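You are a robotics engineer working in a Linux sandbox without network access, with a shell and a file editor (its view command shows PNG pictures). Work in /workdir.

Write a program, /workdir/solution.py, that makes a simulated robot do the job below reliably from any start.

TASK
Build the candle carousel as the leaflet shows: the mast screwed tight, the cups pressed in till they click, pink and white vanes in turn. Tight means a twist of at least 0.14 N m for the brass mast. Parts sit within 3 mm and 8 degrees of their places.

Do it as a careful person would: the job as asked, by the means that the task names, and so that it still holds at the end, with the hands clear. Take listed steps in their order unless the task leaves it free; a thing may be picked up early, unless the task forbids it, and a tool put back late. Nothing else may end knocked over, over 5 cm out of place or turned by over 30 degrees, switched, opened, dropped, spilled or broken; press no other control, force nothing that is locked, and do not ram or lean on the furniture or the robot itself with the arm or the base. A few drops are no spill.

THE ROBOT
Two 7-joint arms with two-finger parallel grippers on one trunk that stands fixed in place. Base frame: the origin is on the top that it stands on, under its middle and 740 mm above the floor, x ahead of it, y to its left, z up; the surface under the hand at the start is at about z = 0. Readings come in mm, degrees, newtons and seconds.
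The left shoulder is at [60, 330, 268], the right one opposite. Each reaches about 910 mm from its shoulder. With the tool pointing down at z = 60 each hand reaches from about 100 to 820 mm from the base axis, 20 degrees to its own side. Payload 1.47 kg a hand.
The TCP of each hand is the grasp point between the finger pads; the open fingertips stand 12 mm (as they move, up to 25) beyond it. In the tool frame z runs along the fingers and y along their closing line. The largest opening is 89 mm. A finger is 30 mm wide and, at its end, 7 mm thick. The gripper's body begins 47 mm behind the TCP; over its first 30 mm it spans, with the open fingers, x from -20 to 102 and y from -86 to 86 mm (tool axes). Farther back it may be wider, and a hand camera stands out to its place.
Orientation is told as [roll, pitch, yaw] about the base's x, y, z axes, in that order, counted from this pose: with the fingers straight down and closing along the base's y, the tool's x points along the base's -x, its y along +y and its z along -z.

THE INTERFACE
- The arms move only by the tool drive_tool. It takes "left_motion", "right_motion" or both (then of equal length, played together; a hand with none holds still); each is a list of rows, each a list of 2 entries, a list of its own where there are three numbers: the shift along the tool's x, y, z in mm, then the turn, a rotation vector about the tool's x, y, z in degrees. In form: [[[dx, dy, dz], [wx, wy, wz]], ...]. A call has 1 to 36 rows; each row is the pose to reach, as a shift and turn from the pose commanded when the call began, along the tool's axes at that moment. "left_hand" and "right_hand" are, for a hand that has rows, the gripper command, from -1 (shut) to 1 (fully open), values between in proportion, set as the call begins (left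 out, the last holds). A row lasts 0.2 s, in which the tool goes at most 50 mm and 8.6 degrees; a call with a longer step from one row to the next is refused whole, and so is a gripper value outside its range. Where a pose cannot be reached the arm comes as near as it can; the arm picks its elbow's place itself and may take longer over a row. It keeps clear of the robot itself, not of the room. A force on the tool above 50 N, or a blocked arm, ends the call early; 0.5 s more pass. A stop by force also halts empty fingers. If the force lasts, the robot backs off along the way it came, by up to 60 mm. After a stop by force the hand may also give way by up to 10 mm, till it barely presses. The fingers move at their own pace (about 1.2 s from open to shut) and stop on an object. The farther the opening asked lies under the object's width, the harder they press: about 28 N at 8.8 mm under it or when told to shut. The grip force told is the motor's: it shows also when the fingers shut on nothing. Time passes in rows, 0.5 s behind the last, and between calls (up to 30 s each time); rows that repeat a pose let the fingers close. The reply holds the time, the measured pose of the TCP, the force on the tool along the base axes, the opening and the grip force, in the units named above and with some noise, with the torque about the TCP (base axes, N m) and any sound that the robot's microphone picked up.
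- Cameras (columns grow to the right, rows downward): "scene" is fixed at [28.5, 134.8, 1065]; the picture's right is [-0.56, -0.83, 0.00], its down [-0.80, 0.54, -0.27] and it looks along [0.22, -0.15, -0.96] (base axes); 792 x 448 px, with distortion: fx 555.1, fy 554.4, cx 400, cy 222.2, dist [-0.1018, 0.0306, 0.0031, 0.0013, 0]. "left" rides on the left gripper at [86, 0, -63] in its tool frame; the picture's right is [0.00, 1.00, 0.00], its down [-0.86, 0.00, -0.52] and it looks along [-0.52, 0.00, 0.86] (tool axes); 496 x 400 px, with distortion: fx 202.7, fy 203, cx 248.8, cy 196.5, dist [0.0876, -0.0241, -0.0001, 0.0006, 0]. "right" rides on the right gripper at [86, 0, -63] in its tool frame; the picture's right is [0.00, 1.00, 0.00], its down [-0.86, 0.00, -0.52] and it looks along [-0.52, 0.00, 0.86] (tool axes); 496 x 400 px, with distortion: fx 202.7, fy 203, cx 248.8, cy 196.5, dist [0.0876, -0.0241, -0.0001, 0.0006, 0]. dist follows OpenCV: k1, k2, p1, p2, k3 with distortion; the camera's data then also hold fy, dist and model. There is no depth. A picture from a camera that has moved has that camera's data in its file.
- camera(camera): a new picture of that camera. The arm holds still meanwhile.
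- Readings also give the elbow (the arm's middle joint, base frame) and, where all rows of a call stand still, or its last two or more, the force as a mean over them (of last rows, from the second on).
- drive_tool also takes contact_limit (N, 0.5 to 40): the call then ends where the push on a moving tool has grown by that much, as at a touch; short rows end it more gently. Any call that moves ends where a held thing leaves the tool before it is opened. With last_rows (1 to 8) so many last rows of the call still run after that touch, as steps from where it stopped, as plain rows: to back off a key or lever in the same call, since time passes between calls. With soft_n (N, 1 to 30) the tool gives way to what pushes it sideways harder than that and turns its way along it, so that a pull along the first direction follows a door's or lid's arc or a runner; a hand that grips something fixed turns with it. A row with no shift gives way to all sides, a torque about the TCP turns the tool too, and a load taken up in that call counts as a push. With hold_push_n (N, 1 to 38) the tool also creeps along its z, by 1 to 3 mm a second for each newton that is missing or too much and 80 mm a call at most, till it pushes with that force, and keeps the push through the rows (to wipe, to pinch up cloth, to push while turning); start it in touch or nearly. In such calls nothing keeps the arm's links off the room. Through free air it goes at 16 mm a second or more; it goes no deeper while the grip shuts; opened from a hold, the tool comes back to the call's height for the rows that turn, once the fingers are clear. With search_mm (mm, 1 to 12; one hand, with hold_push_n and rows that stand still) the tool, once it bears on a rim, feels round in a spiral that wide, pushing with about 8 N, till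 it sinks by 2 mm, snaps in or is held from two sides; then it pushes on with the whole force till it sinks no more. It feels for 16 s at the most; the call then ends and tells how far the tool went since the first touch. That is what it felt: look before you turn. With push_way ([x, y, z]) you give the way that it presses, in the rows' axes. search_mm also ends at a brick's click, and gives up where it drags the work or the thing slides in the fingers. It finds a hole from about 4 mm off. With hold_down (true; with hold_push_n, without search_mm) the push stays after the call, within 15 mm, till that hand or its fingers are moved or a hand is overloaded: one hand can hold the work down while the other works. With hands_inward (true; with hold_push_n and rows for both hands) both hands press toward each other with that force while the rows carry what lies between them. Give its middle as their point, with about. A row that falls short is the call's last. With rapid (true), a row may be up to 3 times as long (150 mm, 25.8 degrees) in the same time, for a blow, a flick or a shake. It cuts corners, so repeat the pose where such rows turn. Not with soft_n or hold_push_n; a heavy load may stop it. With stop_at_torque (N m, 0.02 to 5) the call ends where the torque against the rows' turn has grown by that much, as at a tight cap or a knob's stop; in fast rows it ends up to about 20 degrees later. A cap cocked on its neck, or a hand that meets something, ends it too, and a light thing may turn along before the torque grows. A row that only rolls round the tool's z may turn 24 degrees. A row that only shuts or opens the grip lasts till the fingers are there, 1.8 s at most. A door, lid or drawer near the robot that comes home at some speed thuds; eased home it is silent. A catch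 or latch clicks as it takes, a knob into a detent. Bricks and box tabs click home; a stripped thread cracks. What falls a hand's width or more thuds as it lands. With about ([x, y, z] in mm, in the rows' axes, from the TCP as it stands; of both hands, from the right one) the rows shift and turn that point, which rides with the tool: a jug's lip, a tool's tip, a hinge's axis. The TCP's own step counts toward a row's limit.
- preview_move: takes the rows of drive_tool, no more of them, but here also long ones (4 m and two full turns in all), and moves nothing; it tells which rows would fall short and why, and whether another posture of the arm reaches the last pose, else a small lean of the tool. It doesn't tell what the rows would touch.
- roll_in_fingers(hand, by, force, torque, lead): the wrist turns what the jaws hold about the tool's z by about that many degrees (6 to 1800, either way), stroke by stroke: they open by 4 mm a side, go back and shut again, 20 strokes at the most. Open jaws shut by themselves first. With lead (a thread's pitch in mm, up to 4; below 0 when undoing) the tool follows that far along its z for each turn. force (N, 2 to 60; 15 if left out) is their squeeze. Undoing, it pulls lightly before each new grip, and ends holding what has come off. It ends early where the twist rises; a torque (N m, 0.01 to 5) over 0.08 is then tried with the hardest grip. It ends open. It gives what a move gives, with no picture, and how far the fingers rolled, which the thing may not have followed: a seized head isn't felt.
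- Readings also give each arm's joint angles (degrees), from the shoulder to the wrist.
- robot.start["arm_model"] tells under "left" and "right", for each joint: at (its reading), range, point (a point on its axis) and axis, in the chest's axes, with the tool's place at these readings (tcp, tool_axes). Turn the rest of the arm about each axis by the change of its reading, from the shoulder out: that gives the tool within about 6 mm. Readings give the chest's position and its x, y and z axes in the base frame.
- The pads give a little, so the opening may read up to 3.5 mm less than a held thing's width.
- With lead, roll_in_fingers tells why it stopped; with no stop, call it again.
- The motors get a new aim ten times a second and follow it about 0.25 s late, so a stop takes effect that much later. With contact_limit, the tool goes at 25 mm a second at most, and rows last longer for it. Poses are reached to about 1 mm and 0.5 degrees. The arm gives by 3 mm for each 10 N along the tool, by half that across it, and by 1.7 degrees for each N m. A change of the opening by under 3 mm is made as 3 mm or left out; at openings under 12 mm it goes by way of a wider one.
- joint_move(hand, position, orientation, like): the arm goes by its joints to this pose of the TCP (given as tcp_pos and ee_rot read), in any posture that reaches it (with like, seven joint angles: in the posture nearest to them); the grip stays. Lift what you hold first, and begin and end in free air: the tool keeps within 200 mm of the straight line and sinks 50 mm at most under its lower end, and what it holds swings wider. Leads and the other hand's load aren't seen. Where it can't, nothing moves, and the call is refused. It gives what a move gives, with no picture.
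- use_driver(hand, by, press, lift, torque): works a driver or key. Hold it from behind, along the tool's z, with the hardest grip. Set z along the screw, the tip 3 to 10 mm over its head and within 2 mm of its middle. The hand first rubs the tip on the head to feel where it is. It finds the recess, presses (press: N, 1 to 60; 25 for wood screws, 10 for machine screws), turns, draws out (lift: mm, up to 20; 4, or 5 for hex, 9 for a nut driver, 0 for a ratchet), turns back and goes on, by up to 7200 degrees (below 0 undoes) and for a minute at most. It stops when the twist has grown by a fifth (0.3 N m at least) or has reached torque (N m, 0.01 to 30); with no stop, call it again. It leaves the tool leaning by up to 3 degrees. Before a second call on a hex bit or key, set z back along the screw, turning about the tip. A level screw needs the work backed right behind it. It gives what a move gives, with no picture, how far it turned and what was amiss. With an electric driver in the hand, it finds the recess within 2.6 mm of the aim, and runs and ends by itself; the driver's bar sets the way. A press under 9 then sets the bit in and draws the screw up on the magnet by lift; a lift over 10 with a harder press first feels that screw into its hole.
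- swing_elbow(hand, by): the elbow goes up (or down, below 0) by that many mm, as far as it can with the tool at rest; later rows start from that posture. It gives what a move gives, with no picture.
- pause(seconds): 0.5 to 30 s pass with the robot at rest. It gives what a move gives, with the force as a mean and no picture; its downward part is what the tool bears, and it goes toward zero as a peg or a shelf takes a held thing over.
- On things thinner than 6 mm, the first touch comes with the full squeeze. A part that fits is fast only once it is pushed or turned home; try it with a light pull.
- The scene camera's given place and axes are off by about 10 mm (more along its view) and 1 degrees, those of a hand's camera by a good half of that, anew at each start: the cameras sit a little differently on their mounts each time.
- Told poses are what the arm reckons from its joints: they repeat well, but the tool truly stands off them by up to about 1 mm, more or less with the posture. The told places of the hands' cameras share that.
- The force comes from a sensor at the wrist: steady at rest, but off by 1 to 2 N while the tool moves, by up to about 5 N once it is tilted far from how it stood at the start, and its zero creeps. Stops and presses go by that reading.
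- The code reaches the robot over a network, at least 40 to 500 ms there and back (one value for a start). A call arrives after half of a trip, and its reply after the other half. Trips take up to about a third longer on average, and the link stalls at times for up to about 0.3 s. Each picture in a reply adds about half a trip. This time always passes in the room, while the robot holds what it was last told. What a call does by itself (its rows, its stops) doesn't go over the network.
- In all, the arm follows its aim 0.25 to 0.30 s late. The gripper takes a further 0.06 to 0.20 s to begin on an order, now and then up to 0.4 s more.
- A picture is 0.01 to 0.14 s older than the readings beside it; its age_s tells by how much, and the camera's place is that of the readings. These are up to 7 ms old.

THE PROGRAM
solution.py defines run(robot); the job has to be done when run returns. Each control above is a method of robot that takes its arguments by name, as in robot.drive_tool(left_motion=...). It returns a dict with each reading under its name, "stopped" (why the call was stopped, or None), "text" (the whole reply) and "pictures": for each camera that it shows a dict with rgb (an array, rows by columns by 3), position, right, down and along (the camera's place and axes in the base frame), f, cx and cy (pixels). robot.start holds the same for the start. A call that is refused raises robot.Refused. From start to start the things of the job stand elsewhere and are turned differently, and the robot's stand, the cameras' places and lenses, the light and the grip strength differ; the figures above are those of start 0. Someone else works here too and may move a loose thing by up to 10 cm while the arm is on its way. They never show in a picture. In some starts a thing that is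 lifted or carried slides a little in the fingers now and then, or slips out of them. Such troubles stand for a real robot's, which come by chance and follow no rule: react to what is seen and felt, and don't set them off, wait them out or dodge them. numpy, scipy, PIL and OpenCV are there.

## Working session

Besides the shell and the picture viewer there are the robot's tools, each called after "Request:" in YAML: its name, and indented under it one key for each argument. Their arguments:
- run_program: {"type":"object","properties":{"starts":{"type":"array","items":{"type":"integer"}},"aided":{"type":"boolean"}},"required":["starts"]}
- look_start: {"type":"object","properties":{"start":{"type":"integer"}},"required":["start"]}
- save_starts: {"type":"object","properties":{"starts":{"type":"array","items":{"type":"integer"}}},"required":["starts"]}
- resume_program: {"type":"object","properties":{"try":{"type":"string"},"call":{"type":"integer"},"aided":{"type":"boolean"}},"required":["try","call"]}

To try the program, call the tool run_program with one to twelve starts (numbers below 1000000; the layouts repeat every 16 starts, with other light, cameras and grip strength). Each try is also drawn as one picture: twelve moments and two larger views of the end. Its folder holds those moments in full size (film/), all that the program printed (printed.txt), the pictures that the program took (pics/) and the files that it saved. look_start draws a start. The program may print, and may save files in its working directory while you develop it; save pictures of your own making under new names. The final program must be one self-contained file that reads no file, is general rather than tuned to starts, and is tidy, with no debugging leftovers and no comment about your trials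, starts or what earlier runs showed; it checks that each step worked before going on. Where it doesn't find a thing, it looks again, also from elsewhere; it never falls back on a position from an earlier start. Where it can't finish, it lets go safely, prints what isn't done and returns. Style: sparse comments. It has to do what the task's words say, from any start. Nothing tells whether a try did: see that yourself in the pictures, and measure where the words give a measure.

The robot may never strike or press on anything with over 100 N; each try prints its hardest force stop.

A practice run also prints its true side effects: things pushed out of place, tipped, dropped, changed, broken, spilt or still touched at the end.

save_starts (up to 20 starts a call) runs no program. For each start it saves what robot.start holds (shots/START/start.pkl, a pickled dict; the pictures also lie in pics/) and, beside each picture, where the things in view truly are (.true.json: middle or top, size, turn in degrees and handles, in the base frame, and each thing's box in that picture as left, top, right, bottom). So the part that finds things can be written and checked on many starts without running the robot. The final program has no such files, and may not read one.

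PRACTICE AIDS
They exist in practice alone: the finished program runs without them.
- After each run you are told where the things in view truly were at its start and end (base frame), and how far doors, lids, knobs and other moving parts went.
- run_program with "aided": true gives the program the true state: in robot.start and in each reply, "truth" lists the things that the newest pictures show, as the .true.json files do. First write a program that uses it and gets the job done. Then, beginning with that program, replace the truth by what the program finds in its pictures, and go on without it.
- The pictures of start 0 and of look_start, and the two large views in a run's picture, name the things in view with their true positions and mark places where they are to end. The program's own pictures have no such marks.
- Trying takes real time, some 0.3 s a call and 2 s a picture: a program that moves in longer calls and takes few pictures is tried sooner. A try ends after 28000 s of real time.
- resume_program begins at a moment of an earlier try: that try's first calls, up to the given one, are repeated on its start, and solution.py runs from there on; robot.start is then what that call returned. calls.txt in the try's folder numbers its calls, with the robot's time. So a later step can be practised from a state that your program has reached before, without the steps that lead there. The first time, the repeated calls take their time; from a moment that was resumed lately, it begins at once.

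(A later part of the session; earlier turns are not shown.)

```bash
cd /workdir && cat src/30_vision.py
```

```text
# ---------------------------------------------------------------- seeing

def ramp(x, start, end):
    return np.clip((x - start) / (end - start), 0, 1)


def band(x, low, high, soft):
    return np.minimum(ramp(x, low - soft, low + soft), ramp(x, high + soft, high - soft))


def colour_score(name, a, b, light):
    """0..1 from log(R/G), log(B/G) and log(G), all taken against the green mat."""
    grain = b + 1.7 * (a - 0.4) - 0.2 * (light + 0.3)
    terms = {
        "mat": lambda: (band(0.83 * a + 0.55 * b, -0.13, 0.085, 0.03), band(0.83 * b - 0.55 * a, -0.08, 0.08, 0.03)),
        "white": lambda: (band(0.83 * a + 0.55 * b, 0.095, 0.32, 0.03), band(0.83 * b - 0.55 * a, -0.085, 0.08, 0.03),
                          ramp(light, -0.85, -0.6)),
        "pale": lambda: (band(a, 0.07, 0.31, 0.03), band(b, -0.03, 0.26, 0.03), ramp(light, -0.95, -0.7)),
        "pink": lambda: (band(a, 0.36, 1.1, 0.08), ramp(b - 0.12 * a, 0.06, 0.14), ramp(light, -1.5, -1.2)),
        "red": lambda: (ramp(a, 0.7, 0.95), band(b, -0.35, 0.22, 0.06)),
        "brass": lambda: (band(a, 0.17, 1.0, 0.06), ramp(b, -0.42, -0.62)),
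        "gilt": lambda: (band(a, 0.17, 1.0, 0.06), ramp(b, -0.1, -0.22)),
        "wood": lambda: (band(a, 0.23, 0.75, 0.06), ramp(grain, -0.06, -0.14), band(b, -0.58, -0.05, 0.04)),
        "walnut": lambda: (band(a, 0.29, 0.68, 0.06), ramp(grain, -0.15, -0.07), ramp(b, 0.15, 0.07), ramp(light, 0.25, 0.1)),
        "green": lambda: (ramp(a, -0.08, -0.17), ramp(b, -0.06, -0.15)),
        "black": lambda: (ramp(light, -0.55, -0.8), band(a, 0.0, 0.33, 0.04), band(b, -0.04, 0.35, 0.04)),
    }
    return functools.reduce(np.minimum, terms[name]()).astype(np.float32)


def sample(image, uv):
    uv = np.asarray(uv, np.float32)
    return cv2.remap(image, uv[..., 0], uv[..., 1], cv2.INTER_LINEAR, borderMode=cv2.BORDER_REPLICATE)


class Eye:
    """What is learnt about one camera: its mounting error and its colour cast."""

    def __init__(self):
        self.fix = np.eye(4)
        self.cast = np.array([-0.2, -0.18, 4.9])


class View:
    def __init__(self, picture, eye, tool=None, gap=None):
        axes = np.column_stack([picture["right"], picture["down"], picture["along"]])
        self.told = pose(picture["position"], Rotation.from_matrix(axes).as_matrix())
        self.eye, self.tool, self.gap = eye, tool, gap
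        self.rgb = np.asarray(picture["rgb"], np.uint8)
        self.size = np.array(self.rgb.shape[1::-1])
        self.focal = np.array([picture["f"], picture.get("fy", picture["f"])], float)
        self.middle = np.array([picture["cx"], picture["cy"]], float)
        self.dist = np.array(picture.get("dist", np.zeros(5)), float)
        self.scores = {}
        tones = self.tones()[::3, ::3].reshape(-1, 3)
        cast = eye.cast
        for width in (0.11, 0.07, 0.05):
            mat = (np.abs(tones[:, :2] - cast[:2]) < width).all(1) & (tones[:, 2] > 4)
            if mat.mean() < 0.08:
                break
            cast = np.median(tones[mat], axis=0)
        self.cast = eye.cast = cast
        self.blind = self.own_hand()

    @property
    def camera(self):
        return self.told @ self.eye.fix

    def tones(self):
        log = np.log(cv2.GaussianBlur(self.rgb.astype(np.float32), (0, 0), 0.7) + 4)
        log[..., 0] -= log[..., 1]
        log[..., 2] -= log[..., 1]
        return log[..., [0, 2, 1]]

    def score(self, name):
        """The colour's score for each pixel, 0 to 255."""
        if name not in self.scores:
            a, b, light = np.moveaxis(self.tones() - self.cast.astype(np.float32), 2, 0)
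            self.scores[name] = (255 * colour_score(name, a, b, light)).astype(np.uint8)
        return self.scores[name]

    def near(self, name):
        """The best score within two pixels."""
        if (name,) not in self.scores:
            self.scores[name,] = cv2.dilate(self.score(name), np.ones((5, 5)))
        return self.scores[name,]

    def own_hand(self):
        blind = np.zeros(self.rgb.shape[:2], np.uint8)
        if self.tool is not None:
            pads, links = fingers(round(self.gap))
            zone = cv2.dilate(self.draw(pads.pieces + links.pieces, self.tool), np.ones((31, 31), np.uint8))
            dark = cv2.morphologyEx((self.score("black") > 110).astype(np.uint8), cv2.MORPH_OPEN, np.ones((3, 3), np.uint8))
            blind = cv2.morphologyEx(dark & zone, cv2.MORPH_CLOSE, np.ones((5, 5), np.uint8))
            blind |= cv2.erode(self.draw(links.pieces, self.tool), np.ones((21, 21), np.uint8))
            blind |= self.draw([box((-19, 30), (-52, 52), (-60, -44))], self.tool)
        return cv2.dilate(blind, np.ones((3, 3), np.uint8))

    def behind(self, things, thing):
        """This view, blind where the other things stand before that one."""
        eye, view = self.camera[:3, 3], copy.copy(self)
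        ray = thing.centre - eye
        for other in things:
            aside = norm(np.cross(other.centre - eye, unit(ray)))
            nearer = thing.shape.flat or norm(other.centre - eye) < norm(ray) or other.host is thing and other.kind in VANES
            if nearer and other is not thing and not other.shape.flat and aside < other.shape.radius + thing.shape.radius:
                view.blind = view.blind | self.draw(other.shape.pieces, other.T)
        return view

    def pixels(self, flat):
        k1, k2, p1, p2, k3 = self.dist
        x, y = np.clip(flat[..., 0], -5, 5), np.clip(flat[..., 1], -5, 5)
        r = np.minimum(x * x + y * y, 2.6)
        grow = 1 + r * (k1 + r * (k2 + r * k3))
        bent = [x * grow + 2 * p1 * x * y + p2 * (r + 2 * x * x), y * grow + p1 * (r + 2 * y * y) + 2 * p2 * x * y]
        return np.stack(bent, -1) * self.focal + self.middle

    def flatten(self, pts):
        local = apply(inv(self.camera), pts)
        return local[..., :2] / np.maximum(local[..., 2:], 1), local[..., 2]

    def project(self, pts):
        return self.pixels(self.flatten(pts)[0])

    def shows(self, uv, border=3):
        inside = ((uv > border) & (uv < self.size - 1 - border)).all(-1)
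        col, row = np.moveaxis(np.clip(uv + 0.5, 0, self.size - 1).astype(int), -1, 0)
        return inside & (self.blind[row, col] == 0)

    def on_plane(self, uv, z):
        K = np.array([[self.focal[0], 0, self.middle[0]], [0, self.focal[1], self.middle[1]], [0, 0, 1]])
        flat = cv2.undistortPoints(np.asarray(uv, float).reshape(-1, 1, 2), K, self.dist)[:, 0]
        rays = np.column_stack([flat, np.ones(len(flat))]) @ self.camera[:3, :3].T
        origin = self.camera[:3, 3]
        return origin + rays * ((z - origin[2]) / np.minimum(rays[:, 2:], -0.05))

    def draw(self, pieces, T):
        mask = np.zeros(self.rgb.shape[:2], np.uint8)
        steps = np.linspace(0, 1, 6)[:, None, None]
        for piece in pieces:
            flat, depth = self.flatten(apply(T, piece.vertices))
            if depth.max() > 5:
                hull = cv2.convexHull(flat.astype(np.float32))[:, 0]
                edge = (hull + steps * (np.roll(hull, -1, 0) - hull)).transpose(1, 0, 2).reshape(-1, 2)
                cv2.fillPoly(mask, [np.round(self.pixels(edge) * 8).astype(np.int32)], 1, shift=3)
        return mask


def outline(view, shape, T):
    """Points of the shape's silhouette and marks, with outward picture normals and colours."""
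    loops = []
    facing = np.dot(T[:3, 2], unit(view.camera[:3, 3] - T[:3, 3])) > 0.45
    for vertices, colour in [(p.vertices, p.colour) for p in shape.pieces] + [(m, "mark") for m in shape.marks if facing]:
        flat, depth = view.flatten(apply(T, vertices))
        if depth.min() > 10:
            order = cv2.convexHull(flat.astype(np.float32), returnPoints=False)[:, 0]
            corners = flat[order] * view.focal[0]
            sides = np.roll(corners, -1, 0) - corners
            loops.append((vertices[order], depth[order], corners, sides, unit(sides[:, ::-1] * [1, -1]), colour))
    found = [(np.zeros((0, 3)), np.zeros((0, 2)), np.zeros(0, "U8"))]
    for loop in loops:
        vertices, depth, corners, sides, normals, colour = loop
        if colour is None:
            continue
        run = np.concatenate([[0], np.cumsum(np.linalg.norm(sides, axis=1))])
        at = np.arange(0.9, run[-1], max(2.0, run[-1] / 260))
        i = np.searchsorted(run, at) - 1
        j, s = (i + 1) % len(corners), (at - run[i]) / (run[i + 1] - run[i])
        spots = corners[i] + s[:, None] * sides[i] + 1.2 * normals[i]
        free = np.ones(len(at), bool)
        for other in loops:
            if other is not loop and other[5] != "mark":
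                above = other[0][:, 2].min() >= vertices[:, 2].max() - 0.01
                if above or colour != "mark":
                    free &= (spots @ other[4].T - (other[2] * other[4]).sum(1)).max(1) > 0
        s = s * depth[i] / (s * depth[i] + (1 - s) * depth[j])
        pts = vertices[i] + s[:, None] * (vertices[j] - vertices[i])
        found.append((pts[free], normals[i][free], np.full(free.sum(), colour, "U8")))
    return [np.concatenate(part) for part in zip(*found)]


def find_edges(view, shape, T, reach):
    """Model points, normals, the pixels where their edges are seen and their weights, and how many were looked for."""
    pts, normals, colours = outline(view, shape, T)
    uv = view.project(apply(T, pts))
    seen = view.shows(uv - 2 * normals) & view.shows(uv + 2.5 * normals)
    pts, normals, colours, uv = pts[seen], normals[seen], colours[seen], uv[seen]
    if not len(pts):
        return pts, normals, uv, np.zeros(0), 0
    steps = np.arange(-reach - 2, reach + 2.1, 0.5)
    lines = uv[:, None] + steps[:, None] * normals[:, None]
    rgb = sample(view.rgb, lines).astype(np.float32)
    inside = np.zeros(lines.shape[:2], np.float32)
    for colour in set(colours):
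        rows = colours == colour
        if colour == "mark":
            inside[rows] = -2.2 * np.log(rgb[rows, :, 0] + 10)
        else:
            inside[rows] = sample(view.score(colour), lines[rows]) / 255
    drop = (inside[:, 1:-7] + inside[:, 2:-6] - inside[:, 6:-2] - inside[:, 7:-1]) / 2
    change = np.linalg.norm(rgb[:, 3:-5] - rgb[:, 5:-3], axis=2)
    if "pale" in colours:  # it may stand before something white
        drop = np.maximum(drop, 0.8 * inside[:, 2:-6] * ramp(change / (rgb[:, 2:-6, 1] + 20), 0.015, 0.07))
    merit = np.minimum(drop, 1) * np.sqrt(change + 2) * (1 - 0.4 * (steps[4:-4] / reach) ** 2)
    best, rows = merit.argmax(1), np.arange(len(pts))
    window = rgb[rows[:, None], best[:, None] + np.arange(9)]
    axis = window[:, :2].mean(1) - window[:, -2:].mean(1)
    slope = np.maximum(((window[:, :-1] - window[:, 1:]) * axis[:, None]).sum(2), 0) ** 2
    offset = steps[4:-4][best] + slope @ np.arange(-1.75, 2, 0.5) / (slope.sum(1) + 1e-6)
    hit = uv + offset[:, None] * normals
    good = (drop[rows, best] > 0.35) & view.shows(hit + 2 * normals)
    return pts[good], normals[good], hit[good], np.where(colours[good] == "mark", 4.0, 1.0), len(pts)


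def pad_edges(view, reach):
    """The edges of the hand's own open fingers."""
    bare = copy.copy(view)
    bare.blind = np.zeros_like(view.blind)
    pts, normals, hit, trust, count = find_edges(bare, SHAPES["pads"], view.tool, reach)
    free = pts[:, 2] > np.where(pts[:, 0] > 0, -2, -19)
    return pts[free], normals[free], hit[free], trust[free], count


class Thing(Solid):
    def __init__(self, kind, T, shape=None):
        super().__init__(shape or SHAPES[kind], T)
        self.kind, self.quality, self.host, self.seat = kind, 0.0, None, None

    def in_hand(self, shift=(0, 0, 0)):
        """A copy to be fitted to close views of the load."""
        return Thing("held " * (self.kind == "white vane") + self.kind, shifted(self.T, shift))

    def covers(self, point):
        return self.distance(point[None])[0] < 6

    def clashes(self, other):
        """Whether both are readings of one and the same thing."""
        if self.shape.flat != other.shape.flat:
            return False
        return (other.distance(apply(self.T, self.shape.points)) < 2).mean() > 0.2


FIXED = 1e-4
FREE = (30, 30, 30, 25, 25, 25)
UPRIGHT = (30, 30, 30, FIXED, FIXED, 25)
STANDING = (30, 30, FIXED, FIXED, FIXED, 25)
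HANGING = (3, 3, FIXED, 0.5, 0.5, 25)


def fit(things, views, loose=FREE, axes=np.eye(3), reaches=(7, 4, 2.5, 2), eyes=()):
    """Moves the things, and the mounts of these eyes, till their outlines lie on the edges seen.

    loose tells how far each may move along and about the given axes (mm and degrees).
    """
    count = 6 * (len(things) + len(eyes))
    stiffness = np.concatenate([np.resize(loose, 6 * len(things)), np.tile([6, 6, 12, 0.7, 0.7, 0.7], len(eyes))]) ** -2.0
    moved = np.zeros(count)
    for reach in reaches:
        edges = [(k, v, find_edges(v, t.shape, t.T, reach)) for k, t in enumerate(things) for v in views]
        edges += [(None, v, pad_edges(v, reach)) for v in views if v.eye in eyes and v.gap > 88]
        for _ in range(3):
            H, g = np.diag(stiffness), stiffness * moved
            for k, view, (pts, normals, hit, trust, _) in edges:
                if not len(pts):
                    continue
                world, camera = apply(view.tool if k is None else things[k].T, pts), view.camera
                flat, depth = view.flatten(world)
                miss = ((view.pixels(flat) - hit) * normals).sum(1)
                pull = np.column_stack([normals, -(normals * flat).sum(1)]) * (view.focal[0] / depth)[:, None]
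                J = np.zeros((len(pts), count))
                if k is not None:
                    outer, up = pull @ camera[:3, :3].T, things[k].T[:3, 2]
                    spin = np.radians(np.cross(world - things[k].centre, outer))
                    if things[k].shape.period <= 90:  # only its marks tell how a round thing is turned
                        spin -= np.outer((spin @ up) * ((trust == 1) | (things[k].shape.period == 0)), up)
                    J[:, 6 * k:6 * k + 6] = np.hstack([outer @ axes, spin @ axes])
                if view.eye in eyes:
                    e = 6 * (len(things) + eyes.index(view.eye))
                    J[:, e:e + 6] = -np.hstack([pull, np.radians(np.cross(apply(inv(camera), world), pull))])
                weight = trust / (1 + (miss / (0.25 * reach)) ** 2)
                H += J.T @ (J * weight[:, None])
                g += J.T @ (miss * weight)
            step = -np.linalg.solve(H, g)
            moved += step
            for k, thing in enumerate(things):
                d = step[6 * k:6 * k + 6]
                thing.T = pose(thing.centre) @ nudge(np.concatenate([axes @ d[:3], axes @ d[3:]])) @ pose(-thing.centre) @ thing.T
            for k, eye in enumerate(eyes, len(things)):
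                eye.fix = eye.fix @ nudge(step[6 * k:6 * k + 6])
    for thing in things:
        thing.quality = support(thing, views)


def support(thing, views, slack=1.0):
    """The share of the outline that lies on an edge of the right colour."""
    hits, total = 0.0, 12.0
    for view in views:
        pts, normals, hit, _, count = find_edges(view, thing.shape, thing.T, 2.5)
        miss = ((view.project(apply(thing.T, pts)) - hit) * normals).sum(1)
        hits, total = hits + np.exp(-0.5 * (miss / slack) ** 2).sum(), total + count
    return hits / total
```

```bash
cd /workdir && cat src/35_find.py src/40_room.py
```

```text
# ---------------------------------------------------------------- finding things

FLAT = ("base", "vane tray", "candle tray")
ROUND = ("hub", "mast", "deck", "cup", "candle")
VANES = ("pink vane", "white vane")
REVERSIBLE = ("deck", "cup")  # these also stand upside down
SURE = 0.48
STORED = {"mast": (TRAY_TOP, 5), "candle": (2.5, 14)}  # heights in the tray's sockets, and how far a fit may miss them
COUNTS = {"base": 1, "vane tray": 1, "candle tray": 1, "hub": 1, "mast": 1, "deck": 1, "cup": 4, "candle": 4,
          "pink vane": 3, "white vane": 3}
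AREA_X, AREA_Y, CELL = (-40, 760), (-680, 940), 4.0
GRID = np.stack(np.meshgrid(np.arange(*AREA_X, CELL), np.arange(*AREA_Y, CELL), [0.0], indexing="ij"), -1)[:, :, 0]


def disc(radius):
    size = 2 * int(radius / CELL) + 1
    return cv2.getStructuringElement(cv2.MORPH_ELLIPSE, (size, size))


def best_views(views, point, count=5):
    def remoteness(view):
        ray = view.camera[:3, 3] - point
        return norm(ray) + norm(ray[:2])
    return sorted((v for v in views if v.shows(v.project(point), 12)), key=remoteness)[:count]


def overhead(views, colour, z):
    """For each cell of the table, how well the views agree on this colour at height z."""
    pts = GRID + z * EZ
    total, weight = np.zeros(GRID.shape[:2]), np.zeros(GRID.shape[:2])
    for view in views:
        uv = view.project(pts)
        w = view.shows(uv) * ramp(unit(view.camera[:3, 3] - pts)[..., 2], 0.5, 0.75)
        total += w * sample(view.score(colour), uv) / 255
        weight += w
    return (total / np.maximum(weight, 1.3)).astype(np.float32)


def candidates(kind, views):
    """Places where a thing of this kind may lie, the likeliest first."""
    colour = SHAPES[kind].pieces[0].colour
    levels, blur = {"base": ((20,), 35), "hub": ((20, 45), 18), "deck": ((10, 24), 12), "candle": ((7, 20, 40), 3),
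                    "mast": ((12, 35), 5)}.get(kind, ((10,), 50) if kind in FLAT else ((8, 18, 30, 42), 5))
    maps = []
    for z in levels:
        seen = overhead(views, colour, z)
        if colour == "white":
            seen -= cv2.morphologyEx(cv2.morphologyEx(seen, cv2.MORPH_CLOSE, disc(8)), cv2.MORPH_OPEN, disc(22))
        maps.append(cv2.GaussianBlur(seen, (0, 0), blur / CELL))
    best, level = np.max(maps, 0), np.argmax(maps, 0)
    peaks = np.argwhere((best >= cv2.dilate(best, disc(max(18, 1.5 * blur)))) & (best > 0.22))
    peaks = sorted(map(tuple, peaks), key=lambda ij: -best[ij])
    return [GRID[ij] + levels[level[ij]] * EZ for ij in peaks]


def colour_field(views, colour, grid, others):
    """How far each grid point lies outside this colour, in mm, as a mean over the views."""
    total, weight = np.zeros(grid.shape[:3], np.float32), np.zeros(grid.shape[:3], np.float32)
    for view in views:
        taken = np.zeros_like(view.blind)
        for other in others:
            taken |= view.draw(other.shape.pieces, other.T)
        gaps = cv2.distanceTransform(((view.score(colour) < 110) | (taken > 0)).astype(np.uint8), cv2.DIST_L2, 3)
        gaps[taken > 0] = np.minimum(gaps[taken > 0], 3)
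        flat, depth = view.flatten(grid.reshape(len(grid), -1, 3))
        uv = view.pixels(flat)
        shown = view.shows(uv).reshape(weight.shape)
        total += shown * np.minimum(sample(gaps, uv) * depth / view.focal[0], 40).reshape(weight.shape)
        weight += shown
    return (total + 1.0) / (weight + 0.1)


def guesses(shape, views, near, others, upright):
    """Poses at which the shape lies inside its colours in all views, the best first; upright is -1 for upside down."""
    turns = np.array([rot(EZ, a) @ rot(EX, 180 * (upright < 0)) for a in np.linspace(0, shape.period, 48, endpoint=False)])
    if not upright:
        turns = np.concatenate([turns, Rotation.random(700 if shape.period == 360 else 200, random_state=1).as_matrix()])
    places = near + np.random.default_rng(1).normal(size=(len(turns), 3)) * shape.radius * 0.2 * [1, 1, 0.3]
    if upright:
        places[:, 2] = shape.centre[2] + (0 if shape.flat else 6)
    cell = shape.radius / 26 + 0.6
    half = np.array([1.6, 1.6, 0.2 if shape.flat else 1.15]) * shape.radius + 12
    corner = np.append((near - half)[:2], max(near[2] - half[2], -4))
    axes = [np.arange(a, b, cell, dtype=np.float32) for a, b in zip(corner, near + half + EZ * shape.centre[2])]
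    grid = np.stack(np.meshgrid(*axes, indexing="ij"), -1)
    fields = [colour_field(views, c, grid, others) for c in shape.colours]
    table = np.stack([np.stack([f] + list(np.gradient(f, cell)), -1) for f in fields])
    pts = np.concatenate([shape.probes[c] for c in shape.colours]) - shape.centre
    which = np.repeat(np.arange(len(fields)), len(pts) // len(fields))
    damping = np.diag([0.6, 0.6, 1e6 if shape.flat else 0.6] + [1e6 if upright else 0.3] * 2 + [0.3])
    for step in range(15):
        arms = pts @ turns.transpose(0, 2, 1)
        index = np.clip(np.round((arms + places[:, None] - corner) / cell).astype(int), 0, np.array(grid.shape[:3]) - 1)
        found = table[which, index[..., 0], index[..., 1], index[..., 2]]
        sunk = np.maximum(-1 - arms[..., 2] - places[:, None, 2], 0)
        miss, slope = found[..., 0] + sunk, found[..., 1:] - (sunk > 0)[..., None] * EZ
        if step < 14:
            J = np.concatenate([slope, np.cross(arms, slope) / shape.radius], 2)
            weighted = (J / (1 + miss[..., None] / (3 * cell))).transpose(0, 2, 1)
            move = -np.linalg.solve(weighted @ J + damping, weighted @ miss[..., None])[..., 0]
            places = places + move[:, :3]
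            turns = Rotation.from_rotvec(move[:, 3:] / shape.radius).as_matrix() @ turns
    poses, astray = [], np.linalg.norm((arms + places[:, None] - near)[..., :2], axis=2).min(1) / shape.radius
    for i in np.argsort(np.log1p(miss / cell).mean(1) + 3 * np.maximum(astray - 0.35, 0))[:120]:
        T = pose(places[i], turns[i]) @ pose(-shape.centre)
        if len(poses) < (10 if shape.period == 360 and not shape.flat else 4) and not any(same_pose(shape, T, p) for p in poses):
            poses.append(T)
    return poses


def same_pose(shape, A, B):
    turn = apart(A, B)[1] if shape.period == 360 else angle_between(A[:3, 2], B[:3, 2])
    if 0 < shape.period < 360:
        turn += 2 * abs(wrap(bearing(A[:3, 0]) - bearing(B[:3, 0]), shape.period))
    return norm(apply(A, shape.centre) - apply(B, shape.centre)) < 0.25 * shape.radius and turn < 24


def misfit(thing, views):
    """The share of the thing's surface points that do not show their colour."""
    wrong = [[True]]
    for view in views:
        for colour, pts in thing.shape.probes.items():
            uv = view.project(apply(thing.T, pts))
            wrong.append(sample(view.near(colour), uv[None])[0][view.shows(uv)] < 110)
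    return np.concatenate(wrong).mean()


def evidence(thing, views, others):
    """Above 0 where the views show the thing's colours at its place, below 0 where they show others."""
    votes = [np.zeros(20)]
    for view in (v.behind(others, thing) for v in views):
        for colour, pts in thing.shape.probes.items():
            uv = view.project(apply(thing.T, pts))
            votes.append(np.sign(sample(view.near(colour), uv[None])[0][view.shows(uv)] - 110.0))
    return np.concatenate(votes).mean()


def settle(thing, views, others=(), reaches=(4, 2.5, 2), loose=FREE):
    """Fits a thing whose pose is nearly known; a round thing that nearly stands is taken to stand."""
    views = [v.behind(others, thing) for v in views]
    fit([thing], views, STANDING if thing.shape.flat else loose, reaches=reaches)
    flipped = thing.kind in REVERSIBLE and thing.T[2, 2] < -0.97
    if loose is FREE and thing.kind in ROUND and (thing.T[2, 2] > 0.97 or flipped):
        R = rot(EZ, bearing(thing.T[:3, 0])) @ rot(EX, 180 * flipped)
        stood = Thing(thing.kind, pose(thing.centre, R) @ pose(-thing.shape.centre))
        fit([stood], views, UPRIGHT, reaches=(3, 2))
        if stood.quality > 0.88 * thing.quality:
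            thing.T, thing.quality = stood.T.copy(), stood.quality
            level, within = STORED.get(thing.kind, (0, 0))
            if abs(stood.T[2, 3] - level) < within:
                stood.T[2, 3] = level
                fit([stood], views, STANDING, reaches=(5, 3, 2))
                if stood.quality > 0.86 * thing.quality:
                    thing.T, thing.quality = stood.T, max(stood.quality, thing.quality)


def rotor_fits(hub, vanes, views):
    """Fits of the hub and its vanes on the mast's tip, the first from its last known turn."""
    on_tip = shifted(hub.T, apply(hub.host.T @ hub.seat, hub.shape.centre) - hub.centre)
    poses = [on_tip @ pose(R=rot(EZ, turn)) for turn in (range(0, 360, 6) if vanes else (0, -12, 12, -24, 24))]
    if vanes:
        poses[1:] = sorted(poses[1:], key=lambda T: -sum(evidence(Thing(v.kind, T @ v.seat), views, ()) for v in vanes))[:3]
    shape = rotor_shape(vanes)
    tries = [Thing("hub", T, shape) for T in poses]
    for trial in tries:
        fit([trial], views, HANGING, reaches=(9, 5, 3, 2))
    return tries


def seek(kind, views, near, others):
    """The best pose of such a thing near that place."""
    shape, ranked = SHAPES[kind], []
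    others = [t for t in others if norm(t.centre - near) < 170 and (not t.shape.flat or (t.kind, kind) == ("base", "hub"))]
    for upright in (1, -1, 0) if kind in REVERSIBLE else (1, 0):
        tries = [Thing(kind, T) for T in guesses(shape, views, near, others, upright)]
        for thing in tries:
            loose = STANDING if shape.flat else UPRIGHT if upright else FREE
            fit([thing], views, loose, reaches=(12, 8, 5, 3) if shape.flat else (6, 3))
        tries = sorted(tries, key=lambda t: -t.quality)[:4]
        for thing in tries:
            settle(thing, views, others)
        top = max(tries, key=lambda t: t.quality)
        if shape.flat:
            return min((t for t in tries if t.quality >= 0.85 * top.quality), key=lambda t: misfit(t, views))
        if upright and kind in VANES and (top.quality < 0.6 or top.T[2, 2] < 0.98 or abs(top.T[2, 3] - RAIL_TOP) > 4):
            continue
        if upright > 0 and top.quality > 0.6:
            return top
        ranked.append((top.quality + 0.15 * (upright > 0), top))
    return max(ranked, key=lambda pair: pair[0])[1]


def find(kind, views, known, count, around=None, within=0):
    """Things of this kind that are not yet known, the surest first."""
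    found = []
    places = [p for p in candidates(kind, views) if around is None or norm((p - around)[:2]) < within]
    places = places[:30 if kind in VANES else 10]
    while places and sum(t.quality > 0.66 and not any(t.clashes(u) for u in found[:k]) for k, t in enumerate(found)) < count:
        place, sure = places.pop(0), known + [t for t in found if t.quality > SURE]
        close = best_views(views, place)
        if len(close) > 1 and not any(t.kind == kind and t.covers(place) for t in sure):
            thing = seek(kind, close, place, sure)
            thing.quality *= min(1, 1.25 - misfit(thing, close))
            found.append(thing)
            if thing.quality > SURE and not thing.covers(place) and not any(thing.clashes(t) for t in sure):
                places.insert(0, place)
    kept = []
    for thing in sorted(found, key=lambda t: -t.quality):
        if thing.quality > 0.25 and not any(thing.clashes(t) for t in known + kept):
            kept.append(thing)
    return kept


# ---------------------------------------------------------------- the room

def cell_of(pts):
    return np.clip(np.round((pts[:, :2] - GRID[0, 0, :2]) / CELL).astype(int), 0, np.array(GRID.shape[:2]) - 1)


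def clearance(solids, pts, reach):
    out = np.full(len(pts), reach, float)
    low, high = pts.min(0) - reach, pts.max(0) + reach
    for solid in solids:
        centre, radius = solid.centre, solid.shape.radius
        if (centre > low - radius).all() and (centre < high + radius).all():
            near = np.flatnonzero(((pts - centre) ** 2).sum(1) < (radius + reach) ** 2)
            if len(near):
                out[near] = np.minimum(out[near], solid.distance(pts[near], reach))
    return out


class Room:
    """The things that are known, and a height map of all else on the table."""

    SPREADS = np.array([0, 4, 8, 12, 20, 32, 48, 64, 88], np.float32)

    def __init__(self):
        self.things, self.stale = [], True
        self.trunk = [Solid(Shape([turned([(38, 0), (38, 900)], sides=12), turned([(62, 0), (62, 20)], sides=12)]), pose())]
        self.tops = np.zeros(GRID.shape[:2] + self.SPREADS.shape, np.float32)
        self.mat = np.zeros(GRID.shape[:2], bool)

    def of_kind(self, *kinds):
        return [t for t in self.things if t.kind in kinds]

    def loose(self, *kinds):
        return [t for t in self.of_kind(*kinds) if t.host is None]

    def carried_by(self, host):
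        return [u for t in self.things if t.host is host for u in [t] + self.carried_by(t)]

    def move(self, thing, T):
        change = T @ inv(thing.T)
        for t in [thing] + self.carried_by(thing):
            t.T = change @ t.T

    def clearance(self, solids, pts, reach):
        above = np.minimum(pts[:, 2:] - self.tops[tuple(cell_of(pts).T)], self.SPREADS).max(1)
        return np.minimum(above, clearance(solids, pts, reach))

    def map_clutter(self, views, posts):
        """Space is free where some view looks through it onto the mat, the base or a tray."""
        def votes(masks, pts):
            pixels = [v.project(pts) for v in views]
            return sum(v.shows(uv) * sample(mask, uv).astype(int) for v, mask, uv in zip(views, masks, pixels))

        free = [cv2.morphologyEx((v.score("mat") > 110).astype(np.uint8), cv2.MORPH_OPEN, np.ones((3, 3))) for v in views]
        mat = cv2.morphologyEx((votes(free, GRID) > 1).astype(np.uint8), cv2.MORPH_OPEN, disc(16))
        self.mat = mat > 0
        if mat.any():
            cv2.fillConvexPoly(mat, cv2.convexHull(cv2.findNonZero(mat)), 1)
        for view, mask in zip(views, free):
            for thing in self.of_kind(*FLAT):
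                mask |= cv2.dilate(view.draw(thing.shape.pieces, thing.T), np.ones((7, 7)))
        solid = (votes(free, GRID) == 0) & (np.maximum.accumulate(cv2.erode(mat, disc(8)), 0) > 0) & (GRID[..., 0] > 20)
        for post in posts:
            solid &= np.linalg.norm((GRID - post)[..., :2], axis=2) > 85
        known = np.zeros(solid.shape, np.uint8)
        for thing in self.of_kind(*ROUND, *VANES):
            cv2.fillConvexPoly(known, cv2.convexHull(cell_of(apply(thing.T, thing.shape.points))[:, ::-1].astype(np.int32)), 1)
        solid = cv2.morphologyEx(solid.astype(np.uint8) & (1 - cv2.dilate(known, disc(9))), cv2.MORPH_OPEN, disc(5)) > 0
        # What no view can rule out is taken to rise steeply away from the robot.
        depth = np.cumsum(solid, 0)
        limit = np.minimum(45 + 1.6 * CELL * (depth - np.maximum.accumulate(depth * ~solid, 0)), 260)
        heights = np.zeros(solid.shape, np.float32)
        for z in np.concatenate([np.arange(0, 60, 6), np.arange(60, 260, 14)]):
            cells = np.argwhere(solid & (limit > z))
            if len(cells):
                i, j = np.resize(cells, (len(cells) // 1000 + 1, 1000, 2)).transpose(2, 0, 1)
                hidden = votes(free, GRID[i, j] + z * EZ) == 0
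                heights[i[hidden], j[hidden]] = z + (6 if z < 60 else 14)
        if self.mat.any():  # a wall may stand at the mat's far edge
            heights[GRID[..., 0] > GRID[self.mat][:, 0].max() - 50] = 1000
        self.tops = np.stack([cv2.dilate(heights, disc(r)) for r in self.SPREADS], -1)
```

```bash
cd /workdir && cat src/50_arm.py
```

```text
# ---------------------------------------------------------------- moving

OPEN = 88.8
STILL = [[0, 0, 0], [0, 0, 0]]
LINK_RADII = (58, 58, 58, 64, 54, 52, 52, 52, 62, 46)
SHYNESS = 65  # how far the robot keeps one arm from the other
HEIGHTS = (0, 140, 200, 270, 340, 400, 470, 540)
Choice = collections.namedtuple("Choice", "cost tool grasp goal arm posture", defaults=(None,) * 4)


class Trouble(Exception):
    """A step did not work out."""


class Refusal(Trouble):
    """The robot did not take an order."""


class Link:
    """The robot, its newest readings, and whether a click has been heard."""

    def __init__(self, robot):
        self.robot, self.now, self.clicked = robot, robot.start, False

    def call(self, name, **options):
        try:
            reply = getattr(self.robot, name)(**options)
        except self.robot.Refused as refusal:
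            raise Refusal(f"{name} was refused: {refusal}") from refusal
        if "left_tcp_pos" in reply:
            self.now = reply
        self.clicked |= "snap" in reply.get("text", "")
        return reply


class Arm:
    def __init__(self, link, room, hand):
        self.link, self.room, self.hand = link, room, hand
        self.side = 1 if hand == "left" else -1
        self.chain, self.eye = Chain(link.now, hand), Eye()
        foot = pose(self.chain.shoulder * [1, 1, 0])
        plinth = [ring(66, z, (x, 0), 48) for x in (-28, 17) for z in (0, 65)] + [ring(64, 112)]
        self.column = Solid(Shape([Piece(np.concatenate(plinth)), turned([(62, 110), (82, 180), (82, 330)])]), foot)
        self.girth = Solid(Shape([turned([(84, 0), (84, 95)]), turned([(82, 90), (130, 170), (130, 330)])]), foot)
        self.aim, self.opening, self.partner, self.parked = self.tool, OPEN, None, False
        self.held, self.grasp, self.grip, self.barred = None, None, None, []
        view = View(link.now["pictures"][hand], self.eye, self.tool, self.gap)
        fit([], [view], reaches=(30, 30, 15, 8, 4, 2), eyes=[self.eye])
        self.mount = inv(self.tool) @ view.camera
        self.body = hand_body(self.mount)
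        self.cloud = functools.lru_cache(maxsize=None)(self.make_cloud)
        self.berth = pose([330, self.side * 650, 420], tool_down(self.side * 190))
        self.home = self.chain.postures([pose([390, self.side * 230, 420], tool_down(180))])[0][0]
        self.resting = self.solids(self.berth, OPEN, self.chain.postures([self.berth])[0][0], SHYNESS)

    @property
    def tool(self):
        return tcp_of(self.link.now, self.hand)

    @property
    def posture(self):
        return np.array(self.link.now[self.hand + "_joint angles"], float)

    @property
    def gap(self):
        return self.link.now[self.hand + "_finger_gap"]

    @property
    def push(self):
        """The upward force on the tool."""
        return self.link.now[self.hand + "_wrist_force"][2]

    @property
    def meant(self):
        """The pose last aimed at, unless the tool has left it."""
        distance, angle = apart(self.aim, self.tool)
        return self.aim if distance < 3 and angle < 2 else self.tool

    @property
    def commanded(self):
        """An estimate of the pose from which the robot counts the next rows."""
        return blend(self.meant, self.tool, 0.5)

    def look(self):
        return View(self.link.call("camera", camera=self.hand)["pictures"][self.hand], self.eye, self.tool, self.gap)

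    # ---- keeping clear

    def make_cloud(self, gap):
        """Points on the hand, and how much room each needs."""
        parts = [shape.points for shape in fingers(gap) + (self.body,)]
        return np.concatenate(parts), np.repeat([1.0, 3.0, 5.0], [len(p) for p in parts])

    def joints(self, q):
        """Centres of the balls that stand for the links."""
        T, places, axes = (a[0] for a in self.chain.forward(q))
        forearm = axes[4] * np.dot(axes[4], places[3] - places[4])
        return np.array([places[0] + s * (places[2] - places[0]) for s in (0.4, 0.7, 1)] + [places[3]]
                        + [places[4] + s * forearm for s in (0.9, 0.67, 0.45, 0.22, 0)] + [apply(T, [0, 0, -235])])

    def hand_solids(self, T, gap):
        return [Solid(shape, T) for shape in fingers(round(gap)) + (self.body,)]

    def solids(self, T, gap, q, extra=0):
        links = [Solid(ball(r + extra), pose(c)) for r, c in zip(LINK_RADII, self.joints(q))]
        return self.hand_solids(T, gap) + [self.girth] + links

    def obstacles(self, skip=(), partner=None):
        other = self.partner
        things = [t for t in self.room.things if t is not self.held and t not in skip]
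        if partner is None:
            partner = other.solids(other.tool, other.gap, other.posture, SHYNESS * other.parked)
        return things + self.room.trunk + partner

    def scenery(self, skip=()):
        """What is in the way once the other arm is parked."""
        return self.obstacles(skip, self.partner.resting)

    def slack(self, solids, T, gap, q=None, laden=False):
        """The least room that the hand, the links and the load have to spare."""
        pts, need = self.cloud(round(gap))
        spare = [self.room.clearance(solids + [self.column], apply(T, pts), 20) - need]
        spare += [np.dot(apart(T, barred), [1, 1.5]) - 10 for barred in self.barred]
        if laden:
            spare.append(self.room.clearance(solids, apply(T @ inv(self.grip), self.held.shape.points), 16))
        if q is not None:
            spare.append(self.link_slack(solids, q))
        return min(s.min() for s in spare)

    def link_slack(self, solids, q):
        return (self.room.clearance(solids, self.joints(q), 88) - LINK_RADII).min()

    def least_slack(self, solids, poses, gap):
        least = math.inf
        for T in poses:
            least = min(least, self.slack(solids, T, gap))
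            if least < -3:
                break
        return least

    def passable(self, solids, poses, postures, margin, ends=(0, -1)):
        """Whether a way keeps a fair margin, apart from near these ends."""
        def spare(k):
            return self.slack(solids, poses[k], self.gap, postures[k], self.held is not None)
        steps = np.diff(np.array(poses), axis=0)
        run = np.cumsum(np.append(0, np.linalg.norm(steps[:, :3] * [80, 80, 80, 1], axis=(1, 2))))
        need = np.min([np.full(len(run), margin)] + [spare(k) + 0.05 * np.abs(run - run[k]) for k in ends], 0) - 1.5
        return all(spare(k) > need[k] for k in np.argsort(np.arange(len(poses)) % 4, kind="stable"))

    def reachable(self, choices, solids, *exits):
        """The choices that the arm reaches and can leave again by each exit, the cheapest first."""
        def crowding(T):
            return 5 * ramp(norm((T[:3, 3] - self.partner.chain.shoulder)[:2]), 300, 130)
        found = [c._replace(cost=c.cost + crowding(c.tool) + self.chain.strain(q)[0], arm=self, posture=q)
                 for c, postures in zip(choices, self.chain.postures([c.tool for c in choices])) for q in postures[:2]]
        for leave in exits:
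            if found:
                before = np.array([c.posture for c in found])
                after, ok = self.chain.refine(np.array([leave(c.tool) for c in found]), before, steps=12)
                ok &= (np.abs(after - before).max(1) < 50) & (np.minimum(self.chain.margin(before), self.chain.margin(after)) > 5)
                found = sorted(itertools.compress(found, ok), key=lambda c: c.cost)
        return (c for c in found if self.link_slack(solids, c.posture) > 4)

    # ---- driving

    def act(self, name, **options):
        """Makes a call and checks that the load is still in the fingers."""
        self.parked = False
        reply = self.link.call(name, **options)
        if self.held is not None:
            self.held.T = self.tool @ inv(self.grip)
            if 0.9 < self.gap < 0.6 * self.grasp.width - 0.2:
                self.grasp = copy.copy(self.grasp).rough(self.gap)
                raise Trouble(f"the {self.held.kind} has slid in the fingers")
            if self.gap < 0.6 * self.grasp.width - 0.2:
                lost, self.held = self.held, None
                self.room.things.remove(lost)
                self.room.stale = True
                raise Trouble(f"the {lost.kind} left the fingers")
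        return reply

    def drive(self, rows, gap=None, **options):
        if gap is not None:
            options[self.hand + "_hand"] = float(np.clip(2 * gap / OPEN - 1, -1, 1))
        return self.act("drive_tool", **{self.hand + "_motion": rows}, **options)

    def move(self, goal, step=35, again=True, **options):
        """Goes there in a straight line; tells whether a touch ended the move."""
        poses = line(self.commanded, goal, step, min(7, step))
        for first in range(0, len(poses), 35):
            part, origin = poses[first:first + 35], self.commanded
            rows = [inv(origin) @ T for T in part + part[-1:]]
            self.aim = part[-1]
            stopped = self.drive([[T[:3, 3].tolist(), rotvec(T[:3, :3]).tolist()] for T in rows], **options)["stopped"]
            if stopped:
                self.aim = self.tool
                if "contact_limit" in options and "as was asked" in stopped:
                    return True
                raise Trouble(f"the {self.hand} arm was stopped: {stopped}")
        if np.dot(apart(self.tool, goal), [1, 1.5]) < 6:
            return False
        if not again or apart(self.tool, goal)[0] > 15:
            self.barred.append(line(self.tool, goal, 8, 5)[0])
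            raise Trouble(f"the {self.hand} arm fell short")
        self.aim = self.tool
        return self.move(goal, step, False, **options)

    def shift(self, d, step=35, **options):
        return self.move(shifted(self.meant, d), step, **options)

    def set_gap(self, gap):
        self.opening = gap
        if abs(gap - self.gap) > 2.5:
            self.drive([STILL] * 2, gap)

    def press(self, force, rows=6, **options):
        self.drive([STILL] * rows, hold_push_n=force, push_way=(-self.tool[2, :3]).tolist(), **options)
        self.aim = self.tool

    def ease(self):
        """Takes the push off the tool."""
        for _ in range(3):
            if self.push > 5:
                self.drive([[(0.3 * self.push * self.tool[2, :3]).tolist(), [0, 0, 0]]] * 3)
        self.aim = self.tool

    def swing(self, posture):
        """Goes there by the joints, in short legs that keep to the arc."""
        span = np.abs(posture - self.posture).max()
        self.aim = self.chain.forward(posture)[0][0]
        angles = Rotation.from_matrix(self.aim[:3, :3] @ DOWN).as_euler("xyz", degrees=True)
        if span < 55:
            try:
                self.act("joint_move", hand=self.hand, position=self.aim[:3, 3].tolist(), orientation=angles.tolist(), like=posture.tolist())
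                return
            except Refusal:
                if span < 20:
                    raise
        for leg in np.linspace(self.posture, posture, max(int(span / 45) + 2, 3))[1:]:
            self.swing(leg)

    def trace(self, corners, q):
        """Poses and postures along straight lines, or None where the arm cannot follow."""
        poses = corners[:1] + [T for a, b in zip(corners, corners[1:]) for T in line(a, b, 14, 5)]
        postures = self.chain.follow(q, poses)
        if postures is not None and self.chain.margin(postures).min() > min(self.chain.margin(q), 6) - 1:
            return poses, postures
        return None

    def climb(self, T, height):
        """The corners of a way up from that pose that ends within easy reach."""
        out = (T[:3, 3] - 200 * T[:3, 2] - self.chain.shoulder) * [1, 1, 0]
        pull = (np.clip(norm(out), 230, 560) - norm(out)) * unit(out) * (height > 200)
        if norm(pull) < 10:
            return [T, raised(T, height)]
        return [T, raised(T, min(height, 170)), shifted(raised(T, height), pull)]

    def way_out(self, solids, T, q, height=340, margin=6):
        """Corners and last posture of a free way up, with a step aside if need be."""
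        start = bearing([400, self.side * 150, 0] - T[:3, 3])
        asides = [size * heading(start + turn) + lift * EZ
                  for size, lift in ((45, 30), (100, 110)) for turn in (0, 60, -60, 120, -120, 180)]
        for aside in [np.zeros(3)] + asides:
            corners = [T] + self.climb(shifted(T, aside), height)
            way = self.trace(corners, q)
            if way and self.passable(solids, *way, margin, [0]):
                return corners, way[1][-1]
        return None

    def can_leave(self, T, q):
        return self.way_out(self.scenery(), T, q) is not None

    def leads_on(self, solids, T, q, choice):
        """Whether the links get from there to the chosen pose."""
        way = choice and self.trace([T, choice.tool], q)
        return not choice or way and min(self.link_slack(solids, q) for q in way[1]) > 2

    def travel(self, goal, choice=None, again=True):
        """Goes there through free air (straight, over the top, or else by the joints), ready to go on to the choice."""
        postures = [choice.posture] if choice else self.chain.postures([goal])[0][:1]
        solids, lowest = self.obstacles(), min(self.tool[2, 3], goal[2, 3], 365)
        heights = [h for h in HEIGHTS if not 0 < h < lowest + 15]
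        for q, (margin, leeway), height in itertools.product(postures, ((9, 28), (3, 45)), heights):
            rise, fall = self.climb(self.tool, height), self.climb(goal, height)
            halfway = self.chain.forward((self.posture + q) / 2)[0][0]
            halfway[:3, 3] = (rise[-1] + fall[-1])[:3, 3] / 2
            corners = rise + [halfway] * int(abs(q - self.posture)[6] > 100) + fall[::-1]
            way = self.trace(corners, self.posture)
            spare = min(*self.chain.margin(np.array([self.posture, q])), 24) - 6
            near = way and np.abs(way[1][-1] - q).max() < leeway and self.chain.margin(way[1]).min() > spare
            if near and self.leads_on(solids, goal, way[1][-1], choice) and self.passable(solids, *way, margin):
                return self.glide(corners)
            ups = (self.way_out(solids, self.tool, self.posture, h, margin) for h in (height, 260, 190))
            up = height > 330 and next(filter(None, ups), ([], self.posture))
            down = up and self.way_out(solids, goal, q, height, margin)
            stops = down and self.detour(solids, up[1], down[1], margin)
            if stops:
                self.glide(up[0])
                with contextlib.suppress(Refusal):
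                    for stop in stops:
                        self.swing(stop)
                    return self.glide(down[0][::-1])
        if again and abs(self.posture[2]) > 40:
            self.act("swing_elbow", hand=self.hand, by=150)
            return self.travel(goal, choice, False)
        raise Trouble(f"the {self.hand} arm finds no free way")

    def detour(self, solids, first, last, margin):
        """Postures that lead from the first to the last, by way of open space if need be."""
        ways = [[last]]
        for k in (6, 4):
            before, after = np.append(self.home[:k], first[k:]), np.append(self.home[:k], last[k:])
            ways += [[after, last], [before, last], [before, after, last]]
        for stray in np.random.default_rng(1).normal(size=(12, 7)) * [25, 12, 10, 20, 25, 25, 25]:
            ways.append([np.clip((self.home + last) / 2 + stray, self.chain.low + 10, self.chain.high - 10), last])
        for stops in ways:
            arc = np.concatenate([np.linspace(a, b, 24) for a, b in zip([first] + stops, stops)])
            swept = list(self.chain.forward(arc)[0])
            if all(self.passable(solids, [shifted(T, -sag * EZ) for T in swept], arc, margin) for sag in (0, 40)):
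                return stops
        return None

    def glide(self, corners):
        for corner in corners:
            if np.dot(apart(self.tool, corner), [1, 1.5]) > 2.5:
                self.move(corner, 40 if self.held is None else 30)

    def steer(self, goal, way, steps=2):
        """Comes in along that way in short steps, each of which takes out half of the error; tells of a touch."""
        return any(self.move(shifted(goal, -2.2 * k * way), 12, contact_limit=5) for k in range(steps, -1, -1))

    def withdraw(self, distance, step):
        self.move(backed(self.meant, distance), step)

    def get_clear(self):
        """Draws empty fingers back, or lifts the load, till there is room around them."""
        def spare(d):
            return self.slack(solids, shifted(self.tool, d), self.gap, laden=self.held is not None)
        solids = self.obstacles()
        for _ in range(6):
            now = spare(0 * EZ)
            if now > 11:
                break
            if self.held is None:
                self.set_gap(max(self.gap, self.opening))
            ways = [EZ if self.held else -self.tool[:3, 2], EZ] + [unit(heading(a) + 0.2 * EZ) for a in range(0, 360, 45)]
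            way = next((w for w in ways if min(spare(s * w) for s in (10, 20, 30)) > min(now - 3, 0)), ways[0])
            self.shift(30 * way, 5, contact_limit=8)

    def park(self):
        if not self.parked:
            self.travel(self.berth)
            self.parked = True

    # ---- looking

    def lookouts(self, turn):
        """Tool poses for pictures of this arm's half of the table; each turn gives others."""
        lanes = np.array([630, 420, 210] if self.side > 0 else [-420, -210, 0]) + (0, -90, 70)[turn % 3]
        for x, yaw, ys in ((480, 180, lanes), (250, 70, lanes[::-1])):
            for y in ys:
                R = tool_down(self.side * (yaw + (0, 50, 25)[turn % 3]) + (y - self.side * 330) / 8, 15)
                yield pose([x, y, 360] - R @ self.mount[:3, 3], R)

    def inspect(self, point, count=2, distance=190):
        """Pictures of that place from a few sides."""
        self.partner.park()
        solids, views, taken = self.obstacles(), [], []
        choices = []
        for far, pitch, yaw in itertools.product((0, 55, 130), (0, -22), range(0, 360, 30)):
            T = pose(point, tool_down(yaw, pitch)) @ pose(-self.mount[:3, 3] - (distance + far) * self.mount[:3, 2])
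            if self.slack(solids, T, self.gap, laden=self.held is not None) > 10:
                choices.append(Choice(far / 25 - pitch / 11, T))
        choices = list(self.reachable(choices, solids, lambda T: shifted(T, 60 * EZ)))
        for _ in range(count + 3):
            choices = [c for c in choices if all(apart(c.tool, T)[1] > 55 for T in taken)]
            if choices and len(views) < count:
                choice = min(choices, key=lambda c: c.cost + np.abs(c.posture - self.posture).max() / 60)
                taken.append(choice.tool)
                if self.can_leave(choice.tool, choice.posture):
                    with contextlib.suppress(Trouble):
                        self.travel(choice.tool, choice)
                        views.append(self.look())
        return views
```

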